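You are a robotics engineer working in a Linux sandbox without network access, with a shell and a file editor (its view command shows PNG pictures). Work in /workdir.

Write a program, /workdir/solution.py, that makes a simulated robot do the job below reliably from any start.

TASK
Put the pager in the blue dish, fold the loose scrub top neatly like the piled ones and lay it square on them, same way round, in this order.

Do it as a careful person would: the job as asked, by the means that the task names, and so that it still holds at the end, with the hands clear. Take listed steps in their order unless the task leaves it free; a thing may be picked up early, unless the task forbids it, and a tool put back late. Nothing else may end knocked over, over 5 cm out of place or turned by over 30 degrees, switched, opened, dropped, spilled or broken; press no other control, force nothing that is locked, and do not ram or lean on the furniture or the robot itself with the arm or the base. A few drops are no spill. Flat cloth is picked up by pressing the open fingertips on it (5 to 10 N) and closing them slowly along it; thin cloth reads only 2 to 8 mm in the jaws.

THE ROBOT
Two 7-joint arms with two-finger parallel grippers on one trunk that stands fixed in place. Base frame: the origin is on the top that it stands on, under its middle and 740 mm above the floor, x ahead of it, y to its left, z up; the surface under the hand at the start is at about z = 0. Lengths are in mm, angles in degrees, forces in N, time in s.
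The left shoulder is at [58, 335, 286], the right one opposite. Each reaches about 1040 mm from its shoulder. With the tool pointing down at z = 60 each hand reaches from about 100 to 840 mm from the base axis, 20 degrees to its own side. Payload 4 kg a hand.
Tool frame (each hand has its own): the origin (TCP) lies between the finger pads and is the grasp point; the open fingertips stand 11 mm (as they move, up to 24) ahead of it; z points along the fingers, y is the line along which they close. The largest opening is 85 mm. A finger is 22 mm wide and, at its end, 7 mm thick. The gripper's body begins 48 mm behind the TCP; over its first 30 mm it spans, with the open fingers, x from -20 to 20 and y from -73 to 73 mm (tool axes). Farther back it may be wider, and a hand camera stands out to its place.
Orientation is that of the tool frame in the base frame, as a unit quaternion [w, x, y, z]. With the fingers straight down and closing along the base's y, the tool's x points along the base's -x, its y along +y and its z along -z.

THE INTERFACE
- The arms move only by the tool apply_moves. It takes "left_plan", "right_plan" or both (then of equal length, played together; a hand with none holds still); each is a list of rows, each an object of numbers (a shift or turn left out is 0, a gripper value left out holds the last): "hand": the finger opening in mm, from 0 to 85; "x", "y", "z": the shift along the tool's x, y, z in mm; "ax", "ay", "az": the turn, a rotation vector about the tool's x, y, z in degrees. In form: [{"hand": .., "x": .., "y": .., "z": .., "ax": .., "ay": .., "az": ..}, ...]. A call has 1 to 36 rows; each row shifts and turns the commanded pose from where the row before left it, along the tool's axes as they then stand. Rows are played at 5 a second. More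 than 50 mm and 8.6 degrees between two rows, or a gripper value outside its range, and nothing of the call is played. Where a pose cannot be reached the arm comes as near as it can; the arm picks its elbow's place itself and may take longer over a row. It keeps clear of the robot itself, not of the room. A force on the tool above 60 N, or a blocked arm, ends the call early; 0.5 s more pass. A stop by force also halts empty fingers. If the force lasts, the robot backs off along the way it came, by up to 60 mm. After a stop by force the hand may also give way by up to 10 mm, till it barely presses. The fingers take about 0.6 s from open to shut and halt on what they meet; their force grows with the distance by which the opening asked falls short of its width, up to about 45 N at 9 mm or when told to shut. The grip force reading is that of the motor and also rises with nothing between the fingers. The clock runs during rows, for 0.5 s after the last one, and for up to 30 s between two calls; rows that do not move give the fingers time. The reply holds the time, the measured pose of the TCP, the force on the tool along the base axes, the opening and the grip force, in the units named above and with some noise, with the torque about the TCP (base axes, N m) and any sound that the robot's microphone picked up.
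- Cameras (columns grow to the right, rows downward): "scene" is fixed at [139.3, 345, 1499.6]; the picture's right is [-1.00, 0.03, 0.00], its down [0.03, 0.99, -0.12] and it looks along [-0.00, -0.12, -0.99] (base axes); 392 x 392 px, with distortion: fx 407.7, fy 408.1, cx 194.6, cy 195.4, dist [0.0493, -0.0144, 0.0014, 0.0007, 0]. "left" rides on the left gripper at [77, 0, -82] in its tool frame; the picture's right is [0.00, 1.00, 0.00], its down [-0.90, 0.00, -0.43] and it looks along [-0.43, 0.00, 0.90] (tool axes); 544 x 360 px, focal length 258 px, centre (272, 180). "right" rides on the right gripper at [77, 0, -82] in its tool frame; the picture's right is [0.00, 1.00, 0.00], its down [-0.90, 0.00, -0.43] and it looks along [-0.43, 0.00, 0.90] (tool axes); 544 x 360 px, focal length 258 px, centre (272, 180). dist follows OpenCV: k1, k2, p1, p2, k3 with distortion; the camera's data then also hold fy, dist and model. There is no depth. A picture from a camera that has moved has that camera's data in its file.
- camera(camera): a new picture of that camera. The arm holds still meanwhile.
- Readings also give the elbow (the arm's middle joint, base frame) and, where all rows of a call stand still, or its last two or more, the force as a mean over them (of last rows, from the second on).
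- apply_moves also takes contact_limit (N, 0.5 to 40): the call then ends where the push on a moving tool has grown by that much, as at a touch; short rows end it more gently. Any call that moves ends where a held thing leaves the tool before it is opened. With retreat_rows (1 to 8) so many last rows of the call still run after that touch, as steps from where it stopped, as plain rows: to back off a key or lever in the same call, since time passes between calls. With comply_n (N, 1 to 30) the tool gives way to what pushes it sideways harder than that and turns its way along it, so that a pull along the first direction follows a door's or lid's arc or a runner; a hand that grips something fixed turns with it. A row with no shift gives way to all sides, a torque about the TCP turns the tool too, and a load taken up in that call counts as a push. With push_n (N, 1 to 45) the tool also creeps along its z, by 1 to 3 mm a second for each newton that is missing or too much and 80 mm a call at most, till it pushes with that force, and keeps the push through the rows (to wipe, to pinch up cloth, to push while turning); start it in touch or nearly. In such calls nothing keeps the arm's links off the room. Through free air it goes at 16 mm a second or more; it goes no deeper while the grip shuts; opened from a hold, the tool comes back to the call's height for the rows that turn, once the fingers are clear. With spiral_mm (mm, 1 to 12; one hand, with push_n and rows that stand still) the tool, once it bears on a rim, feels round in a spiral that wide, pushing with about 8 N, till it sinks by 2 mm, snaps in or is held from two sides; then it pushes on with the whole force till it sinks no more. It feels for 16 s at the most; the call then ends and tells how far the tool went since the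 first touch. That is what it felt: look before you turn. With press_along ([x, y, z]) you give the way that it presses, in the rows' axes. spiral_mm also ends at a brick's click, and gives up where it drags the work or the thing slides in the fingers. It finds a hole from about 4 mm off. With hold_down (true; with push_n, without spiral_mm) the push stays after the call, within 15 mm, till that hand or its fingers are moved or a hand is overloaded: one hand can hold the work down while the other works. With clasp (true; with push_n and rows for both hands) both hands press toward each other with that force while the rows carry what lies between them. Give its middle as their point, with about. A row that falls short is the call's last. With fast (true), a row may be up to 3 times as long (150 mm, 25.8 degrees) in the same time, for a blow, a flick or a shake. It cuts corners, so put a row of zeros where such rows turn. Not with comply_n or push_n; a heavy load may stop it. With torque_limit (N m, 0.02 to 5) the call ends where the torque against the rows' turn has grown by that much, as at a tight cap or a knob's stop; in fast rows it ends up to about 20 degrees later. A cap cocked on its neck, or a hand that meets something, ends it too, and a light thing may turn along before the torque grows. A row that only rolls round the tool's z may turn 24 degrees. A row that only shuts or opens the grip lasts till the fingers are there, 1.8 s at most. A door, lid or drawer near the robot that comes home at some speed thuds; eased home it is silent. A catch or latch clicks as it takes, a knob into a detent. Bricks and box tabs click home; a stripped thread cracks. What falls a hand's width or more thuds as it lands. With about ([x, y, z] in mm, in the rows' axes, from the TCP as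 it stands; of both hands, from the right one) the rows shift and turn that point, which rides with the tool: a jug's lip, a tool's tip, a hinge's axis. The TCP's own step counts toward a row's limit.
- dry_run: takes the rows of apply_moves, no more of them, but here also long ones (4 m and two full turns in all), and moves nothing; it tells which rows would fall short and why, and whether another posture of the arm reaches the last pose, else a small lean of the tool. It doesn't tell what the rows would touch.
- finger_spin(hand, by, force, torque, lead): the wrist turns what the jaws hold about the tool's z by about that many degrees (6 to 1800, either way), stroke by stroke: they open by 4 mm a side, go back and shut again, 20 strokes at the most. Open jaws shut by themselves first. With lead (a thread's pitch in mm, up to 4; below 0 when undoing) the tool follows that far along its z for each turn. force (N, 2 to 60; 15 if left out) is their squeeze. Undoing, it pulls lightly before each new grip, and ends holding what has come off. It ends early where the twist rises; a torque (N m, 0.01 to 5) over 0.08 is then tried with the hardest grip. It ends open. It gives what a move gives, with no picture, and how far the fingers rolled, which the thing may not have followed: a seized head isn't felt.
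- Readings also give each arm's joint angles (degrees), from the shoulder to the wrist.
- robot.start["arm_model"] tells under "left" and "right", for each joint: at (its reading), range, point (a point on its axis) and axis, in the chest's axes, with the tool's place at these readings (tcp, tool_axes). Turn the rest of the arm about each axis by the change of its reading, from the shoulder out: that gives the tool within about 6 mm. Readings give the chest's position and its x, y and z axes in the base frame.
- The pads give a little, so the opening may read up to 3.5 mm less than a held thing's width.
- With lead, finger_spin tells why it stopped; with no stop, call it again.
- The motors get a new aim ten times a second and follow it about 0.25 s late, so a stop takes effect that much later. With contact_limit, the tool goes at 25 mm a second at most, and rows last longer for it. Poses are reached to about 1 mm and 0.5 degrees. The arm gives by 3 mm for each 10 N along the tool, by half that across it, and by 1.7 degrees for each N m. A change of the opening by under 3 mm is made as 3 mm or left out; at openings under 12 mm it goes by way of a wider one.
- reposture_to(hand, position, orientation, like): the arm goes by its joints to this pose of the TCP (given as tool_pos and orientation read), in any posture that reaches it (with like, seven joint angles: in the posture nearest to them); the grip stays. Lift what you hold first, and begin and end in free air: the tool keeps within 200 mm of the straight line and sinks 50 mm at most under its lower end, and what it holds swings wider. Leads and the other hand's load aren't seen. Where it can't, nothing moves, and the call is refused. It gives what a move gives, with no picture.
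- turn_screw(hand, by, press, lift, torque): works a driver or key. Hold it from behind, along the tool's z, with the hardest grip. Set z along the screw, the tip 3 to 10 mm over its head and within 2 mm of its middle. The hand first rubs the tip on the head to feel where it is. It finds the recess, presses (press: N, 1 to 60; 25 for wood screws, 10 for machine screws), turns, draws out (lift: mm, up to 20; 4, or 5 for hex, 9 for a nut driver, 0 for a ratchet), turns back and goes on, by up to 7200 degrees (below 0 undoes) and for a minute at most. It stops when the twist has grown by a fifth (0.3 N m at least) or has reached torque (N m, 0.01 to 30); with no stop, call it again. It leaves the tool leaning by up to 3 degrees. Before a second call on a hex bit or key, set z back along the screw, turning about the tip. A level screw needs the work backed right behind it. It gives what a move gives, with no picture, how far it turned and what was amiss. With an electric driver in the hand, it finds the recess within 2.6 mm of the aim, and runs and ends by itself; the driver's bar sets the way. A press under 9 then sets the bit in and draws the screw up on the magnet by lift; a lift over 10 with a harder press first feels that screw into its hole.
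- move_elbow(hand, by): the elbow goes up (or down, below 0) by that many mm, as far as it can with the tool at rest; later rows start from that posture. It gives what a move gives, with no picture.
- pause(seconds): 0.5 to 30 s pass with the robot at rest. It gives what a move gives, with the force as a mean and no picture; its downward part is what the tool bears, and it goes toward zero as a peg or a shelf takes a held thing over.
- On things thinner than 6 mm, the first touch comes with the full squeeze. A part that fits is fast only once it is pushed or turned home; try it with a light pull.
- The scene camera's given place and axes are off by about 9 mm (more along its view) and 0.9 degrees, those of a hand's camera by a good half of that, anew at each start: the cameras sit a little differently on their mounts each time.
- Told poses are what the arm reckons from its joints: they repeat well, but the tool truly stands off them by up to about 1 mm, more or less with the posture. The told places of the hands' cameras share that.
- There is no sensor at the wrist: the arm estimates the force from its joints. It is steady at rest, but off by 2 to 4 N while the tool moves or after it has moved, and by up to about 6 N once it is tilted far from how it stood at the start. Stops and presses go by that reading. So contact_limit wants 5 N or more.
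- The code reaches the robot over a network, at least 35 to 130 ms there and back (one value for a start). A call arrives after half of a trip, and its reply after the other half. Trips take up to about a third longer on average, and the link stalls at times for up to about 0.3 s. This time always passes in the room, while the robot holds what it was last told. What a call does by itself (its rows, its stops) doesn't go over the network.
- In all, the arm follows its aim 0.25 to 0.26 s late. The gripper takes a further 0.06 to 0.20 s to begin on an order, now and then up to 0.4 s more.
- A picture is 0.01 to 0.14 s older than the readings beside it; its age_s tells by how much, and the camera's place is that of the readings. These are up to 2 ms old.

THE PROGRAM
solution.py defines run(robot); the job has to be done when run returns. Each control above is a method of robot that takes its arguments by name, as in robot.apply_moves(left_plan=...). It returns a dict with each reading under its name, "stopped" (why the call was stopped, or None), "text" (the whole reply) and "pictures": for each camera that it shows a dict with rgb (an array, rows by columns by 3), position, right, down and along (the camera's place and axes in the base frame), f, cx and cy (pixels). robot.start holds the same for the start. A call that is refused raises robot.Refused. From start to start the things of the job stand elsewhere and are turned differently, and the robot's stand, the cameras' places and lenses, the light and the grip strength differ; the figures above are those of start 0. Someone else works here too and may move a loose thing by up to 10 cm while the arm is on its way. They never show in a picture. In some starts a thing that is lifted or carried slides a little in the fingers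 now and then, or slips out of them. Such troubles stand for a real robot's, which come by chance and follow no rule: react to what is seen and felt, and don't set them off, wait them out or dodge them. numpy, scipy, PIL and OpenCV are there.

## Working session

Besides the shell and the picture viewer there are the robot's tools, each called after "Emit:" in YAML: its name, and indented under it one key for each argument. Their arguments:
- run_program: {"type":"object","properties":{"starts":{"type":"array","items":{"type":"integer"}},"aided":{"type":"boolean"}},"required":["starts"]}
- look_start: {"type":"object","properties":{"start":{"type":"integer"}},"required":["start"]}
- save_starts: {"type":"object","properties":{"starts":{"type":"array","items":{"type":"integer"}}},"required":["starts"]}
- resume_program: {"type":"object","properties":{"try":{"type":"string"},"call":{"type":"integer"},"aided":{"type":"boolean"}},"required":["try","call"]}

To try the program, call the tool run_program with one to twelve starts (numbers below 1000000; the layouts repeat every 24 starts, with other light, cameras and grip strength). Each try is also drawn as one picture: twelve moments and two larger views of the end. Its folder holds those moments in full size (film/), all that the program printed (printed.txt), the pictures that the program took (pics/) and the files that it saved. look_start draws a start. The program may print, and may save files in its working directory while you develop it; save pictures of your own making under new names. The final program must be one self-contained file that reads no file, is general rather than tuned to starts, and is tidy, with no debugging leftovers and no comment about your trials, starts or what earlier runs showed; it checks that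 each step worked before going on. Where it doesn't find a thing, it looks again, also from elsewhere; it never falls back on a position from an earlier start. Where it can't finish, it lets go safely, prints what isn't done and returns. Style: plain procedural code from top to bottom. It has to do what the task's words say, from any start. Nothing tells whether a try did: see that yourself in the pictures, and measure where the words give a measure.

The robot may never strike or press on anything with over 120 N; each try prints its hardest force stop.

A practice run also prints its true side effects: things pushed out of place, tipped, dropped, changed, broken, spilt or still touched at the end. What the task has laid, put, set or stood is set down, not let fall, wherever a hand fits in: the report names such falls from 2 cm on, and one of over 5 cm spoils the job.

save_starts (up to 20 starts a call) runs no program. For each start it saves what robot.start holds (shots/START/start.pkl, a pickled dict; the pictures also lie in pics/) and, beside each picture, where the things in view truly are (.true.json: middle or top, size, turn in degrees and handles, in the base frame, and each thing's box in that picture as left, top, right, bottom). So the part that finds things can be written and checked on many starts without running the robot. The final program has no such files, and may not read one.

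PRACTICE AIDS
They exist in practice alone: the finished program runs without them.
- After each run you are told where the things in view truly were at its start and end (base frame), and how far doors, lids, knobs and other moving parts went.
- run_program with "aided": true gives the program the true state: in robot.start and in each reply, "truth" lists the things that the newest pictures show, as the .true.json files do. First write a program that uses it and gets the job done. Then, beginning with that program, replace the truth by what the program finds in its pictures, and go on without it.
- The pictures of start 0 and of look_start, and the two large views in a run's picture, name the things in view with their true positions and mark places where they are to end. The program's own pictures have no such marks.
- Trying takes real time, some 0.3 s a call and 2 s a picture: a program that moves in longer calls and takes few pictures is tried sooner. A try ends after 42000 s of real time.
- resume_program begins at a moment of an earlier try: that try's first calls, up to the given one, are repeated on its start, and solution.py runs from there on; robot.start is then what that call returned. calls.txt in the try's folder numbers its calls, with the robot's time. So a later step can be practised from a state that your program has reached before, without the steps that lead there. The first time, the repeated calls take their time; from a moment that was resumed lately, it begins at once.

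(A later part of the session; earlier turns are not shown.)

```bash
cd /workdir && ls && wc -l src/*.py && cat dev/build.sh
```

```text
__pycache__
dev
pics
runs
shots
solution.py
src
start0
   87 src/a_head.py
  159 src/b_motion.py
  316 src/c_vision.py
  420 src/d_steps.py
   54 src/z_debug.py
 1036 total
#!/bin/bash
# build.sh [final | RUN STEP]
cd /workdir
if [ "$1" = final ]; then cat src/[a-y]_*.py | grep -v '#DBG' > solution.py
else cat src/[a-z]_*.py > solution.py
  [ -n "$1" ] && sed -i "s/^RESUME = None/RESUME = ('$1', $2)/" solution.py
fi
python3 -m py_compile solution.py && wc -l solution.py; python3 -m pyflakes solution.py 2>/dev/null
```

```bash
cd /workdir && cat src/a_head.py src/b_motion.py
```

```text
"""Put the pager in the blue dish, then fold the loose scrub top and lay it on the pile.

The top is spread face up, turned over with one side folded, folded on the other side and
across, and laid on the pile face up. Every step starts from a new picture.
Lengths are in mm, angles in degrees. A frame is (origin xy, azimuth of its x axis).
"""
import cv2
import numpy as np
from scipy.spatial.transform import Rotation

HANDS = ("left", "right")
SHOULDER = {"left": np.array([58.0, 335.0, 286.0]), "right": np.array([58.0, -335.0, 286.0])}
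UPPER_ARM, FOREARM, HAND = 420.0, 314.0, 309.0

PAGER_SIZE, PAGER_HEIGHT = (72.0, 46.0), 20.0
DISH_SIZE, DISH_HEIGHT = (150.0, 110.0), 25.0
PILE_SIZE = (368.0, 282.0)
PILE_OUTLINE = [(-181, -140), (148, -140), (157, -90), (176, -76), (162, -35), (162, 35),
                (176, 76), (157, 90), (148, 140), (-181, 140), (-181, -140)]

# The top's cut: x runs from the middle of the neck away from the hem, y to the left of that.
NECKLINE = [(0, 0), (3, 35), (10, 60), (20, 76), (2, 91), (-41, 208), (-126, 364)]
COLLAR_TIP, HEM = 20.0, -660.0
LETTERING = (-172.0, -75.0)

# Places in the room's frame: x = 0 is the table's far edge, y = 0 the side of the pile.
NEAR_FOLD_X = -438.0
HEM_CLEARANCE = (38.0, 50.0)
SHOULDER_WIDTH, HEM_WIDTH = 282.0, 274.0

state = {}


class Trouble(Exception):
    """A step did not work out."""


# ---------------------------------------------------------------- geometry

def unit(angle):
    return np.array([np.cos(np.radians(angle)), np.sin(np.radians(angle))])


def azimuth(vector):
    return float(np.degrees(np.arctan2(vector[1], vector[0])))


def wrap(angle, period=360.0):
    return (angle + period / 2) % period - period / 2


def norm(vector):
    return float(np.linalg.norm(vector))


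def xyz(xy, z):
    return np.array([xy[0], xy[1], z], float)


def axes_of(frame):
    return np.array([unit(frame[1]), unit(frame[1] + 90)])


def to_base(frame, points):
    return frame[0] + np.asarray(points, float) @ axes_of(frame)


def to_local(frame, points):
    return (np.asarray(points, float) - frame[0]) @ axes_of(frame).T


def rectangle(size):
    x, y = size[0] / 2, size[1] / 2
    return [(x, -y), (x, y), (-x, y), (-x, -y), (x, -y)]


def shoulder_x(y):
    """Where the top's upper edge is, at y from its middle."""
    return float(np.interp(abs(y), [p[1] for p in NECKLINE], [p[0] for p in NECKLINE]))


def neck_outline(right, left):
    """The top's upper edge from y = right to y = left."""
    ys = sorted({right, left} | {s * y for _, y in NECKLINE for s in (-1, 1) if right < s * y < left})
    return [(shoulder_x(y), y) for y in ys]



# ---------------------------------------------------------------- arms
# An aim is (x, y, z, heading, lean x, lean y): the fingers point down with the camera on the
# side of the heading, and are then leaned by so many degrees toward x and y.

def reading(hand, name):
    return state["reply"][f"{hand}_{name}"]


def pose_of(hand):
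    w, x, y, z = reading(hand, "orientation")
    return np.array(reading(hand, "tool_pos"), float), Rotation.from_quat([x, y, z, w]).as_matrix()


def orientation(heading, lean):
    c, s = unit(heading)
    down = np.array([[c, s, 0], [s, -c, 0], [0, 0, -1]])
    return Rotation.from_rotvec([lean[1], -lean[0], 0], degrees=True).as_matrix() @ down


def outward(hand, position):
    return azimuth(position[:2] - SHOULDER[hand][:2])


def aim_now(hand):
    """The hand's present aim, its heading counted the way the wrist is wound."""
    position, axes = pose_of(hand)
    lean = np.degrees(np.arccos(np.clip(-axes[2, 2], -1, 1))) * unit(azimuth(axes[:, 2]))
    heading = -azimuth(orientation(0, lean).T @ axes[:, 0])
    wound = outward(hand, position) + reading(hand, "joint angles")[6] * (-1 if hand == "left" else 1)
    return np.array([*position, wound + wrap(heading - wound), *lean])


def strain(hand, position, leans):
    """For each lean, how far the arm is outside its easy range at this place."""
    tilt = np.radians(np.linalg.norm(leans, axis=1))
    fingers = np.column_stack([np.radians(leans) * np.sinc(tilt / np.pi)[:, None], -np.cos(tilt)])
    wrist = position - HAND * fingers - SHOULDER[hand]
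    span, radius = np.linalg.norm(wrist, axis=1), np.linalg.norm(wrist[:, :2], axis=1)
    bend = np.arccos(np.clip((FOREARM ** 2 + span ** 2 - UPPER_ARM ** 2) / (2 * FOREARM * span), -1, 1))
    slope = np.arctan2(wrist[:, 2], radius) - bend
    forearm = np.column_stack([np.cos(slope)[:, None] * wrist[:, :2] / radius[:, None], np.sin(slope)])
    kink = np.degrees(np.arccos(np.clip((forearm * fingers).sum(1), -1, 1)))
    excess = [3 * (span - 705), 3 * (275 - span), 10 * (kink - 106), 150 - radius]
    return (np.maximum(excess, 0) ** 2).sum(0)


def aim(hand, xy, z, heading, lean=(0, 0), level=False):
    """An aim with the asked lean, or the nearest one in easy reach; level keeps the fingertips level."""
    span = np.arange(-70, 71, 2.0)
    changes = span[:, None] * unit(heading) if level else np.stack(np.meshgrid(span, span), -1).reshape(-1, 2)
    position = xyz(xy, z)
    lean = lean + changes[np.argmin(strain(hand, position, lean + changes) + (changes ** 2).sum(1))]
    out = outward(hand, position)
    return np.array([*position, out + wrap(heading - out), *lean])


def shifted(start, xy=(0, 0), z=0):
    return start + [xy[0], xy[1], z, 0, 0, 0]


def play(paths, openings=(), **options):
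    """Plays one row for each aim of each hand's path; the first rows set these openings."""
    for first in range(0, max(map(len, paths.values())), 36):
        plans = {}
        for hand, path in paths.items():
            position, axes = pose_of(hand)
            rows = plans[f"{hand}_plan"] = []
            for k, target in enumerate(path[first:first + 36], first):
                shift = axes.T @ (target[:3] - position)
                turn = Rotation.from_matrix(axes.T @ orientation(target[3], target[4:])).as_rotvec(degrees=True)
                shift, turn = shift * 49.5 / max(49.5, norm(shift)), turn * 8.5 / max(8.5, norm(turn))
                position, axes = position + axes @ shift, axes @ Rotation.from_rotvec(turn, degrees=True).as_matrix()
                rows.append(dict(zip(("x", "y", "z", "ax", "ay", "az"), np.round([*shift, *turn], 3).tolist())))
                if k < len(openings):
                    rows[-1]["hand"] = float(openings[k])
        state["reply"] = state["robot"].apply_moves(**plans, **options)
        dbg_call(paths, first, options) #DBG
        if state["reply"]["stopped"]:
            if "contact_limit" not in options:
                raise Trouble(state["reply"]["stopped"])
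            return


def move(ways, step=45, opening=None, **options):
    """Moves the hands together through their lists of aims, by at most step mm a row."""
    paths = {hand: [aim_now(hand)] for hand in ways}
    for targets in zip(*ways.values()):
        changes = [target - paths[hand][-1] for hand, target in zip(ways, targets)]
        count = int(np.ceil(max(max(norm(change[:3]) / step, norm(change[3:]) / 7.5, 1) for change in changes)))
        for hand, change in zip(ways, changes):
            start = paths[hand][-1]
            paths[hand] += [start + change * k / count for k in range(1, count + 1)]
    play({hand: path[1:] for hand, path in paths.items()}, [] if opening is None else [opening], **options)


def set_opening(hands, opening):
    play({hand: [aim_now(hand)] for hand in hands}, [opening])


def rise(hands, by=80):
    move({hand: [shifted(aim_now(hand), z=by)] for hand in hands})


def tip_height(target, opening=0):
    """How high the TCP is when the fingertips touch the table."""
    axes = orientation(target[3], target[4:])
    return -axes[2, 2] * np.interp(opening, [0, 40, 60, 85], [23, 22, 19, 11]) + 11 * abs(axes[2, 0])


def holds(hand):
    return reading(hand, "width") > 1.0


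def pinch(spots, opening=36, height=1.5, inward=None, tilt=0, creep=0):
    """Pinches up cloth at {hand: (xy, heading)}.

    At an edge, inward points onto the cloth: tilt lowers the outer finger, and the hand
    creeps inward as it shuts.
    """
    way = np.zeros(2) if inward is None else unit(inward)
    todo = list(spots)
    for attempt in range(3):
        downs = {}
        for hand in todo:
            target = aim(hand, spots[hand][0], 22, spots[hand][1], tilt * way, level=True)
            back = -20 * orientation(target[3], target[4:])[:2, 2]
            downs[hand] = shifted(target, back, height + tip_height(target) - 22)
        move({hand: [shifted(down, z=z) for z in (70, 40, 10, 4, 0)] for hand, down in downs.items()}, opening=opening)
        shares = np.append(np.linspace(0, 1, max(7, round(opening / 7))), 1)
        play({hand: [shifted(aim_now(hand), share * creep * way) for share in shares] for hand in todo},
             opening * (1 - shares), push_n=7.5 + attempt)
        dbg_status('pinch') #DBG
        todo = [hand for hand in todo if not holds(hand)]
        if not todo:
            return
        rise(todo, 40)
        opening = min(85, opening + 8)
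    raise Trouble("the fingers could not pinch up the cloth")


def carry(ways, step=35):
    """Carries pinched cloth through {hand: [(xy, z, heading), ...]}."""
    move({hand: [aim(hand, *point) for point in way] for hand, way in ways.items()}, step)
    dbg_status('carried') #DBG
    if any(reading(hand, "width") < 0.3 for hand in ways):
        raise Trouble("the cloth slipped out of the fingers")


def release(direction, combs, opening=36, sink=3):
    """Opens {hand: distance} and strokes the cloth's end flat along a direction, then rises."""
    set_opening(combs, opening)
    ways = {}
    for hand, distance in combs.items():
        now = aim_now(hand)
        ways[hand] = [aim(hand, now[:2] + d * unit(direction), now[2] + z, now[3], now[4:])
                      for d, z in ((0, -sink), (distance, -sink), (distance + 5, 15))]
    move(ways, 15)
    rise(combs, 70)
```

```bash
cd /workdir && cat src/c_vision.py
```

```text
# ---------------------------------------------------------------- pictures

def project(picture, points):
    """Pixels of base points; those behind the camera fall outside the picture."""
    ray = points - picture["position"]
    depth = np.maximum(ray @ picture["along"], 1e-3)
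    return np.stack([picture["cx"] + picture["f"] * (ray @ picture["right"]) / depth,
                     picture["cy"] + picture["f"] * (ray @ picture["down"]) / depth], -1)


def sample(pictures, name, xy, z):
    """The named map's values at places on the plane at height z; nan where no picture shows them."""
    points, values = np.concatenate([xy, np.full(xy.shape[:-1] + (1,), float(z))], -1), []
    for picture in pictures:
        pixels = np.clip(project(picture, points), -10, 5000).astype(np.float32)
        values.append(cv2.remap(picture[name], pixels[..., 0], pixels[..., 1], cv2.INTER_LINEAR, borderValue=np.nan))
    return np.fmax.reduce(values)


def finger_edges(side, opening):
    """Points on four edges of an open fingertip, in the tool frame, clockwise for the right one."""
    inner, outer, tip = side * opening / 2, side * (opening / 2 + 7.3), 11.0
    edges = [((11, outer, tip - 11), (11, outer, tip - 2)),
             ((11, outer - side, tip), (11, inner + 1.5 * side, tip)),
             ((9, inner, tip), (-8, inner, tip)),
             ((-10.5, inner, tip - 3), (-10.5, inner, tip - 22))]
    return np.array([np.linspace(a, b, 8) for a, b in edges])


def corrected(picture, error):
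    """The picture with its camera shifted along its own axes and rolled."""
    right, down, along = picture["right"], picture["down"], picture["along"]
    return dict(picture, position=picture["position"] + error[0] * right + error[1] * down + error[2] * along,
                right=right + error[3] * down, down=down - error[3] * right)


def mount_error(picture, pose, opening):
    """The correction that puts the open fingertips where the picture has them; None if unclear."""
    light = np.log(cv2.GaussianBlur(picture["rgb"].astype(np.float32).mean(2), (0, 0), 0.8) + 10)
    error = np.zeros(4)
    for search in (np.arange(-36, 36.1, 1.0), np.arange(-4, 4.1, 0.2)):
        shifts = np.stack(np.meshgrid(search, search), -1).reshape(-1, 2)
        camera, rows, found = corrected(picture, error), [], []
        for side in (-1, 1):
            points = pose[0] + finger_edges(side, opening) @ pose[1].T
            pixels = project(camera, points)
            along = pixels[:, -1:] - pixels[:, :1]
            across = 1.5 * side * along[..., ::-1] * [-1, 1] / np.linalg.norm(along, axis=2, keepdims=True)
            contrast = 0
            for sign in (1, -1):
                at = ((pixels + sign * across).reshape(-1, 2) + shifts[:, None]).astype(np.float32)
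                contrast = contrast + sign * cv2.remap(light, at[..., 0], at[..., 1], cv2.INTER_LINEAR)
            score = np.sqrt(np.maximum(contrast.reshape(-1, 4, 8).mean(2), 0)).mean(1)
            if score.max() < 0.45:
                return None
            u, v = (pixels[2, 0] - [picture["cx"], picture["cy"]]) / picture["f"]
            depth = (points[2, 0] - camera["position"]) @ camera["along"]
            rows += [[-1 / depth, 0, u / depth, v], [0, -1 / depth, v / depth, -u]]
            found += list(shifts[score.argmax()] / picture["f"])
        error = error + np.linalg.solve(rows, found)
    return error


def prepare(picture, pose, opening, error):
    """The picture with its camera corrected, and maps of what it shows (nan where the fingers are)."""
    picture = corrected(picture, error)
    rgb = cv2.GaussianBlur(picture["rgb"].astype(np.float32), (0, 0), 0.7) + 2
    plain = rgb[rgb.max(2) < 1.3 * rgb.min(2)]
    if len(plain) > 2000:
        light = plain.mean(1)
        white = np.median(plain[light >= np.percentile(light, 70)], 0)
    else:
        white = np.full(3, 2 * np.median(rgb))
    rgb = rgb / white
    red, green, blue = rgb[..., 0], rgb[..., 1], rgb[..., 2]
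    cloth = np.minimum(((green - red) / (green + red) - 0.12) * 8, (1.17 - blue / green) * 5)
    cloth = np.where(rgb.max(2) < 0.09, -1, cloth)
    dish = np.minimum(blue / red - 1.9, (blue / green - 1.45) * 2)
    lime = np.where(green > red, np.clip((green - blue) / (green + blue) * 10 - 0.3, 0, 1), 0) * (cloth < 0)
    tips = project(picture, pose[0] + np.array([[13, -opening / 2, 26 - opening / 6],
                                                [-11, -opening / 2, 26 - opening / 6],
                                                [-11, opening / 2, 26 - opening / 6]]) @ pose[1].T)
    rows, columns = np.mgrid[:rgb.shape[0], :rgb.shape[1]]
    aside = abs(columns - tips[1:, 0].mean()) - (tips[2, 0] - tips[1, 0]) / 2
    below = rows - tips[0, 1] + 1
    hidden = (below > 0) & (aside > -6) & ((aside < 38 + 1.3 * below) | (below > 80)) | (below > 115)
    maps = {"cloth": np.clip(cloth, -1, 1), "dish": np.clip(dish, -1, 1), "light": rgb.mean(2), "lime": lime}
    for name, image in maps.items():
        picture[name] = np.where(hidden, np.nan, image).astype(np.float32)
    return picture


def plan_view(pictures, name, middle, reach, z, step):
    """A map of the named kind on the plane at height z, and the place of each of its cells."""
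    span = np.arange(-reach, reach, step)
    cells = np.asarray(middle) + np.stack(np.meshgrid(span, span, indexing="ij"), -1)
    return sample(pictures, name, cells, z), cells


def patches(pictures, name, middle, reach, z, step=2.0, close=6.0):
    """Connected patches of the named kind, holes filled, largest first."""
    values, cells = plan_view(pictures, name, middle, reach, z, step)
    kernel = np.ones((2 * round(close / step / 2) + 1,) * 2, np.uint8)
    mask = cv2.morphologyEx((values > 0).astype(np.uint8), cv2.MORPH_CLOSE, kernel)
    unseen, found = cv2.dilate(np.isnan(values).astype(np.uint8), np.ones((5, 5), np.uint8)), []
    for contour in cv2.findContours(mask, cv2.RETR_EXTERNAL, cv2.CHAIN_APPROX_NONE)[0]:
        area = cv2.contourArea(contour) * step ** 2
        if area > 500:
            border = cells[contour[:, 0, 1], contour[:, 0, 0]]
            centre, size, angle = cv2.minAreaRect(border.astype(np.float32))
            found.append({"frame": (np.array(centre), angle if size[0] > size[1] else angle + 90),
                          "size": np.array([max(size), min(size)]) + step, "area": area, "border": border,
                          "whole": unseen[contour[:, 0, 1], contour[:, 0, 0]].mean() < 0.12})
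    return sorted(found, key=lambda patch: -patch["area"])


def stations(lines, spacing=6.0):
    """Points along counter-clockwise outlines, with their outward normals."""
    points, normals = [], []
    for line in lines:
        for a, b in zip(np.array(line[:-1], float), np.array(line[1:], float)):
            count = max(1, round(norm(b - a) / spacing))
            points += [a + (b - a) * (k + 0.5) / count for k in range(count)]
            normals += [unit(azimuth(b - a) - 90)] * count
    return np.array(points), np.array(normals)


def edge_gaps(pictures, name, points, normals, z, reach):
    """How far along each normal the nearest outer edge lies, and which points are in view."""
    steps = np.arange(-reach - 4, reach + 4.1, 1.0)
    values = sample(pictures, name, points[:, None] + steps[:, None] * normals[:, None], z)
    leaves = (values[:, :-7] > 0) & (values[:, 3:-4] > 0) & (values[:, 4:-3] <= 0) & (values[:, 7:] <= 0)
    at = steps[3:-4] + 0.5
    nearest = np.where(leaves, abs(at), np.inf).argmin(1)
    return np.where(leaves.any(1), at[nearest], np.nan), np.isfinite(values[:, len(steps) // 2])


def align(pictures, name, lines, frame, z, reach=40, slack=4.0):
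    """Moves a frame till its outlines lie on the picture's edges. Also gives the share that does."""
    local, local_normals = stations(lines)
    for scale in np.geomspace(reach, slack, 8):
        points, normals = to_base(frame, local), local_normals @ axes_of(frame)
        gaps, _ = edge_gaps(pictures, name, points, normals, z, min(reach, round(2 * scale)))
        pivot, seen = points.mean(0), np.isfinite(gaps)
        arms = points - pivot
        rows = np.column_stack([normals, (arms[:, 0] * normals[:, 1] - arms[:, 1] * normals[:, 0]) / 100])[seen]
        weighted = rows / (1 + (gaps[seen, None] / scale * 2) ** 2)
        move = np.linalg.solve(weighted.T @ rows + 0.3 * np.eye(3), weighted.T @ gaps[seen])
        turn = np.degrees(move[2] / 100)
        frame = (to_base((pivot + move[:2], turn), frame[0] - pivot), frame[1] + turn)
    gaps, in_view = edge_gaps(pictures, name, to_base(frame, local), local_normals @ axes_of(frame), z, reach)
    return frame, (abs(gaps) < slack).sum() / max(in_view.sum(), 0.4 * len(local))


def edge_point(pictures, frame, point, facing, length=50, z=8, reach=45):
    """The cloth's edge near a point of a frame, facing that way, in the frame; None if unseen."""
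    points = point + np.arange(-length / 2, length / 2 + 1, 4.0)[:, None] * unit(facing + 90)
    normals = np.tile(unit(facing + frame[1]), (len(points), 1))
    gaps, _ = edge_gaps(pictures, "cloth", to_base(frame, points), normals, z, reach)
    return point + np.nanmedian(gaps) * unit(facing) if np.isfinite(gaps).mean() > 0.4 else None


def lettering(pictures, middle, reach, z):
    """Middle and direction of the white lettering on the cloth, or None."""
    values, cells = plan_view(pictures, "cloth", middle, reach, z, 1.5)
    light, _ = plan_view(pictures, "light", middle, reach, z, 1.5)
    cloth = (values > 0).astype(np.uint8)
    if not cloth.any():
        return None
    inside = cv2.erode(cv2.morphologyEx(cloth, cv2.MORPH_CLOSE, np.ones((21, 21), np.uint8)), np.ones((7, 7), np.uint8))
    letters = ((inside > 0) & (values < 0.6) & (light > 1.22 * np.median(light[cloth > 0]))).astype(np.uint8)
    count, labels = cv2.connectedComponents(cv2.dilate(letters, np.ones((7, 7), np.uint8)))
    best = None
    for label in range(1, count):
        points = cells[(labels == label) & (letters > 0)]
        if len(points) > 60:
            spread, directions = np.linalg.eigh(np.cov(points.T))
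            if 18 < np.sqrt(spread[1]) < 40 and np.sqrt(spread[0]) < 9 and (best is None or len(points) > best[0]):
                best = len(points), points.mean(0), azimuth(directions[:, 1])
    return best and best[1:]




# ---------------------------------------------------------------- finding the things

def find_table_edge(pictures):
    """The table's far edge as a frame whose x points off the table, or None."""
    points, slopes = [], []
    for picture in pictures:
        light, cells = plan_view([picture], "light", (450, 0), 800, 0, 4.0)
        things = np.fmax(*[sample([picture], name, cells, 0) for name in ("cloth", "dish")]) > 0
        slope = np.stack(np.gradient(np.log(light + 0.1)), -1)
        keep = (np.linalg.norm(slope, axis=2) > 0.02) & (cv2.dilate(things.astype(np.uint8), np.ones((9, 9))) == 0)
        points.append(cells[keep])
        slopes.append(np.clip(slope[keep], -0.2, 0.2))
    points, slopes = np.concatenate(points), np.concatenate(slopes)
    best, bell = (0, 0, 0), np.exp(-(np.arange(-6, 7) / 3) ** 2)
    for angles in (np.arange(-80, 80.1, 1.0), np.arange(-1, 1.01, 0.2)):
        for angle in best[1] + angles:
            drops = np.histogram(points @ unit(angle), np.arange(199, 1000, 2), weights=-slopes @ unit(angle))[0]
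            drops = np.convolve(drops, bell, "same")
            best = max(best, (drops.max(), angle, 200 + 2 * drops.argmax()))
    return (best[2] * unit(best[1]), best[1]) if best[0] > 12 else None


def find_pager(pictures, middle, reach, z=PAGER_HEIGHT):
    """The pager's frame, by matching a drawing of its face, or None."""
    best, angles = (0, np.asarray(middle), 0), np.arange(0, 360, 15.0)
    for step in (2.0, 1.0):
        span = np.arange(-46, 46.1, step)
        grid = np.stack(np.meshgrid(span, span, indexing="ij"), -1)
        light, cells = plan_view(pictures, "light", best[1], reach + 46, z, step)
        lime = np.nan_to_num(sample(pictures, "lime", cells, z))
        coloured = np.fmax(*[sample(pictures, name, cells, z) for name in ("cloth", "dish")]) > 0
        light = np.where(coloured | np.isnan(light), 0.7, np.minimum(light, 0.9)).astype(np.float32)
        half, best = len(span) // 2, (0, *best[1:])
        for angle in best[2] + angles:
            x, y = np.moveaxis(to_local((0, angle), grid), -1, 0)
            display = (abs(x) < 30) & (abs(y - 7) < 10)
            keys = (abs(x) < 26) & (abs(wrap(x, 19)) < 6) & (abs(y + 13) < 4)
            body = (abs(x) < PAGER_SIZE[0] / 2) & (abs(y) < PAGER_SIZE[1] / 2) & ~display & ~keys
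            score = 0
            for seen, drawn in ((light, ~body), (lime, display)):
                drawn = cv2.GaussianBlur(drawn.astype(np.float32), (0, 0), 2 / step)
                spread = np.sqrt(abs(cv2.blur(seen ** 2, x.shape) - cv2.blur(seen, x.shape) ** 2)) + 0.02
                match = cv2.filter2D(seen, -1, (drawn - drawn.mean()) / drawn.std() / drawn.size) / spread
                score = score + match[half:-half, half:-half] / 2
            row, column = np.unravel_index(score.argmax(), score.shape)
            if score[row, column] > best[0]:
                best = score[row, column], cells[row + half, column + half], angle
        reach, angles = 8, np.arange(-12, 12.1, 1.5)
    state['score']=best[0] #DBG
    return best[1:] if best[0] > 0.48 else None


def find_dish(pictures, middle, reach):
    """The blue dish's frame, or None."""
    for picture in pictures:
        for patch in patches([picture], "dish", middle, reach, DISH_HEIGHT / 2):
            if patch["whole"] and np.all(abs(patch["size"] - 8 - DISH_SIZE) < 22):
                return patch["frame"]
    return None


def find_pile(pictures, middle, reach, z):
    """The frame of the pile's top piece, x toward its collar, or None."""
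    for picture in pictures:
        for patch in patches([picture], "cloth", middle, reach, z, 4.0):
            if patch["whole"] and np.all(abs(patch["size"] - PILE_SIZE) < 50):
                centre, angle = patch["frame"]
                fits = [align([picture], "cloth", [PILE_OUTLINE], (centre, angle + turn), z, 24) for turn in (0, 180)]
                frame, share = max(fits, key=lambda fit: fit[1])
                if share > 0.45:
                    return frame
    return None


def find_outline(pictures, name, outline, guess, z, reach=40):
    """The frame near a guessed one in which an outline lies on the picture's edges, or None."""
    frame, share = align(pictures, name, [outline], guess, z, reach)
    dbg('  outline', name, 'moved', to_local(guess, frame[0]), round(frame[1] - guess[1], 1), 'share', round(share, 2)) #DBG
    return frame if share > 0.55 else None


def find_loose_top(pictures, middle, reach):
    """The loose top's frame, from its lettering and the shoulder on that side, or None."""
    for picture in pictures:
        for patch in patches([picture], "cloth", middle, reach, 6, 4.0):
            found = patch["size"][0] > 450 and lettering([picture], patch["frame"][0], 220, 8)
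            for turn in (-90, 90) if found else ():
                guess = (to_base((found[0], found[1] + turn), np.negative(LETTERING)), found[1] + turn)
                frame, share = align([picture], "cloth", [neck_outline(-340, -60)], guess, 4, 30)
                if share > 0.7:
                    return frame
    return None


def find_hem_corner(pictures, top):
    """The hem's corner that lay under the flat sleeve, as a frame with the cloth between its axes."""
    near = to_base(top, (-145, -375))
    borders = [patch["border"] for patch in patches(pictures, "cloth", near, 160, 2) if patch["area"] > 3000]
    borders = [border for border in borders if np.median(to_local(state["room"], border)[:, 1]) > 0]
    if not borders:
        return None
    tip = borders[0][np.argmax(borders[0] @ unit(top[1] - 70))]
    return find_outline(pictures, "cloth", [(0, 90), (0, 0), (90, 0)], (tip, top[1] + 65), 2, 25)


def find_strip_end(pictures, body, half_widths):
    """The hem's two corners, near the robot and far from it, in the body's frame; None if unseen."""
    corners = []
    for side, half in zip((1, -1), half_widths):
        edge = edge_point(pictures, body, (HEM + 60, side * half), side * 90)
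        if edge is None:
            return None
        hem = edge_point(pictures, body, (HEM, edge[1] - side * 25), 180, 30)
        corners.append(np.array([HEM if hem is None else hem[0], edge[1]]))
    return corners


def find_packet(pictures, guess):
    """The folded top's frame (origin between the collar's tips), length and outline; None if unseen."""
    for patch in patches(pictures, "cloth", guess[0], 300, 12, 1.5):
        if patch["whole"] and np.all(abs(patch["size"] - PILE_SIZE) < 70):
            frame = (patch["frame"][0], guess[1] + wrap(patch["frame"][1] - guess[1], 180))
            edges = [edge_point(pictures, frame, (x, side * patch["size"][1] / 2), side * 90, 60, 12)
                     for x in (-120, 90) for side in (1, -1)]
            if all(edge is not None for edge in edges):
                back, front = to_base(frame, (edges[0] + edges[1]) / 2), to_base(frame, (edges[2] + edges[3]) / 2)
                frame = (front, azimuth(front - back))
                outline = to_local(frame, patch["border"])
                tips, fold = outline[:, 0].max(), np.percentile(outline[:, 0], 8)
                dbg('  packet L', round(tips - fold), 'W', round(edges[0][1] - edges[1][1]), round(edges[2][1] - edges[3][1])) #DBG
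                return (to_base(frame, (tips, 0)), frame[1]), tips - fold, outline - (tips, 0)
    return None
```

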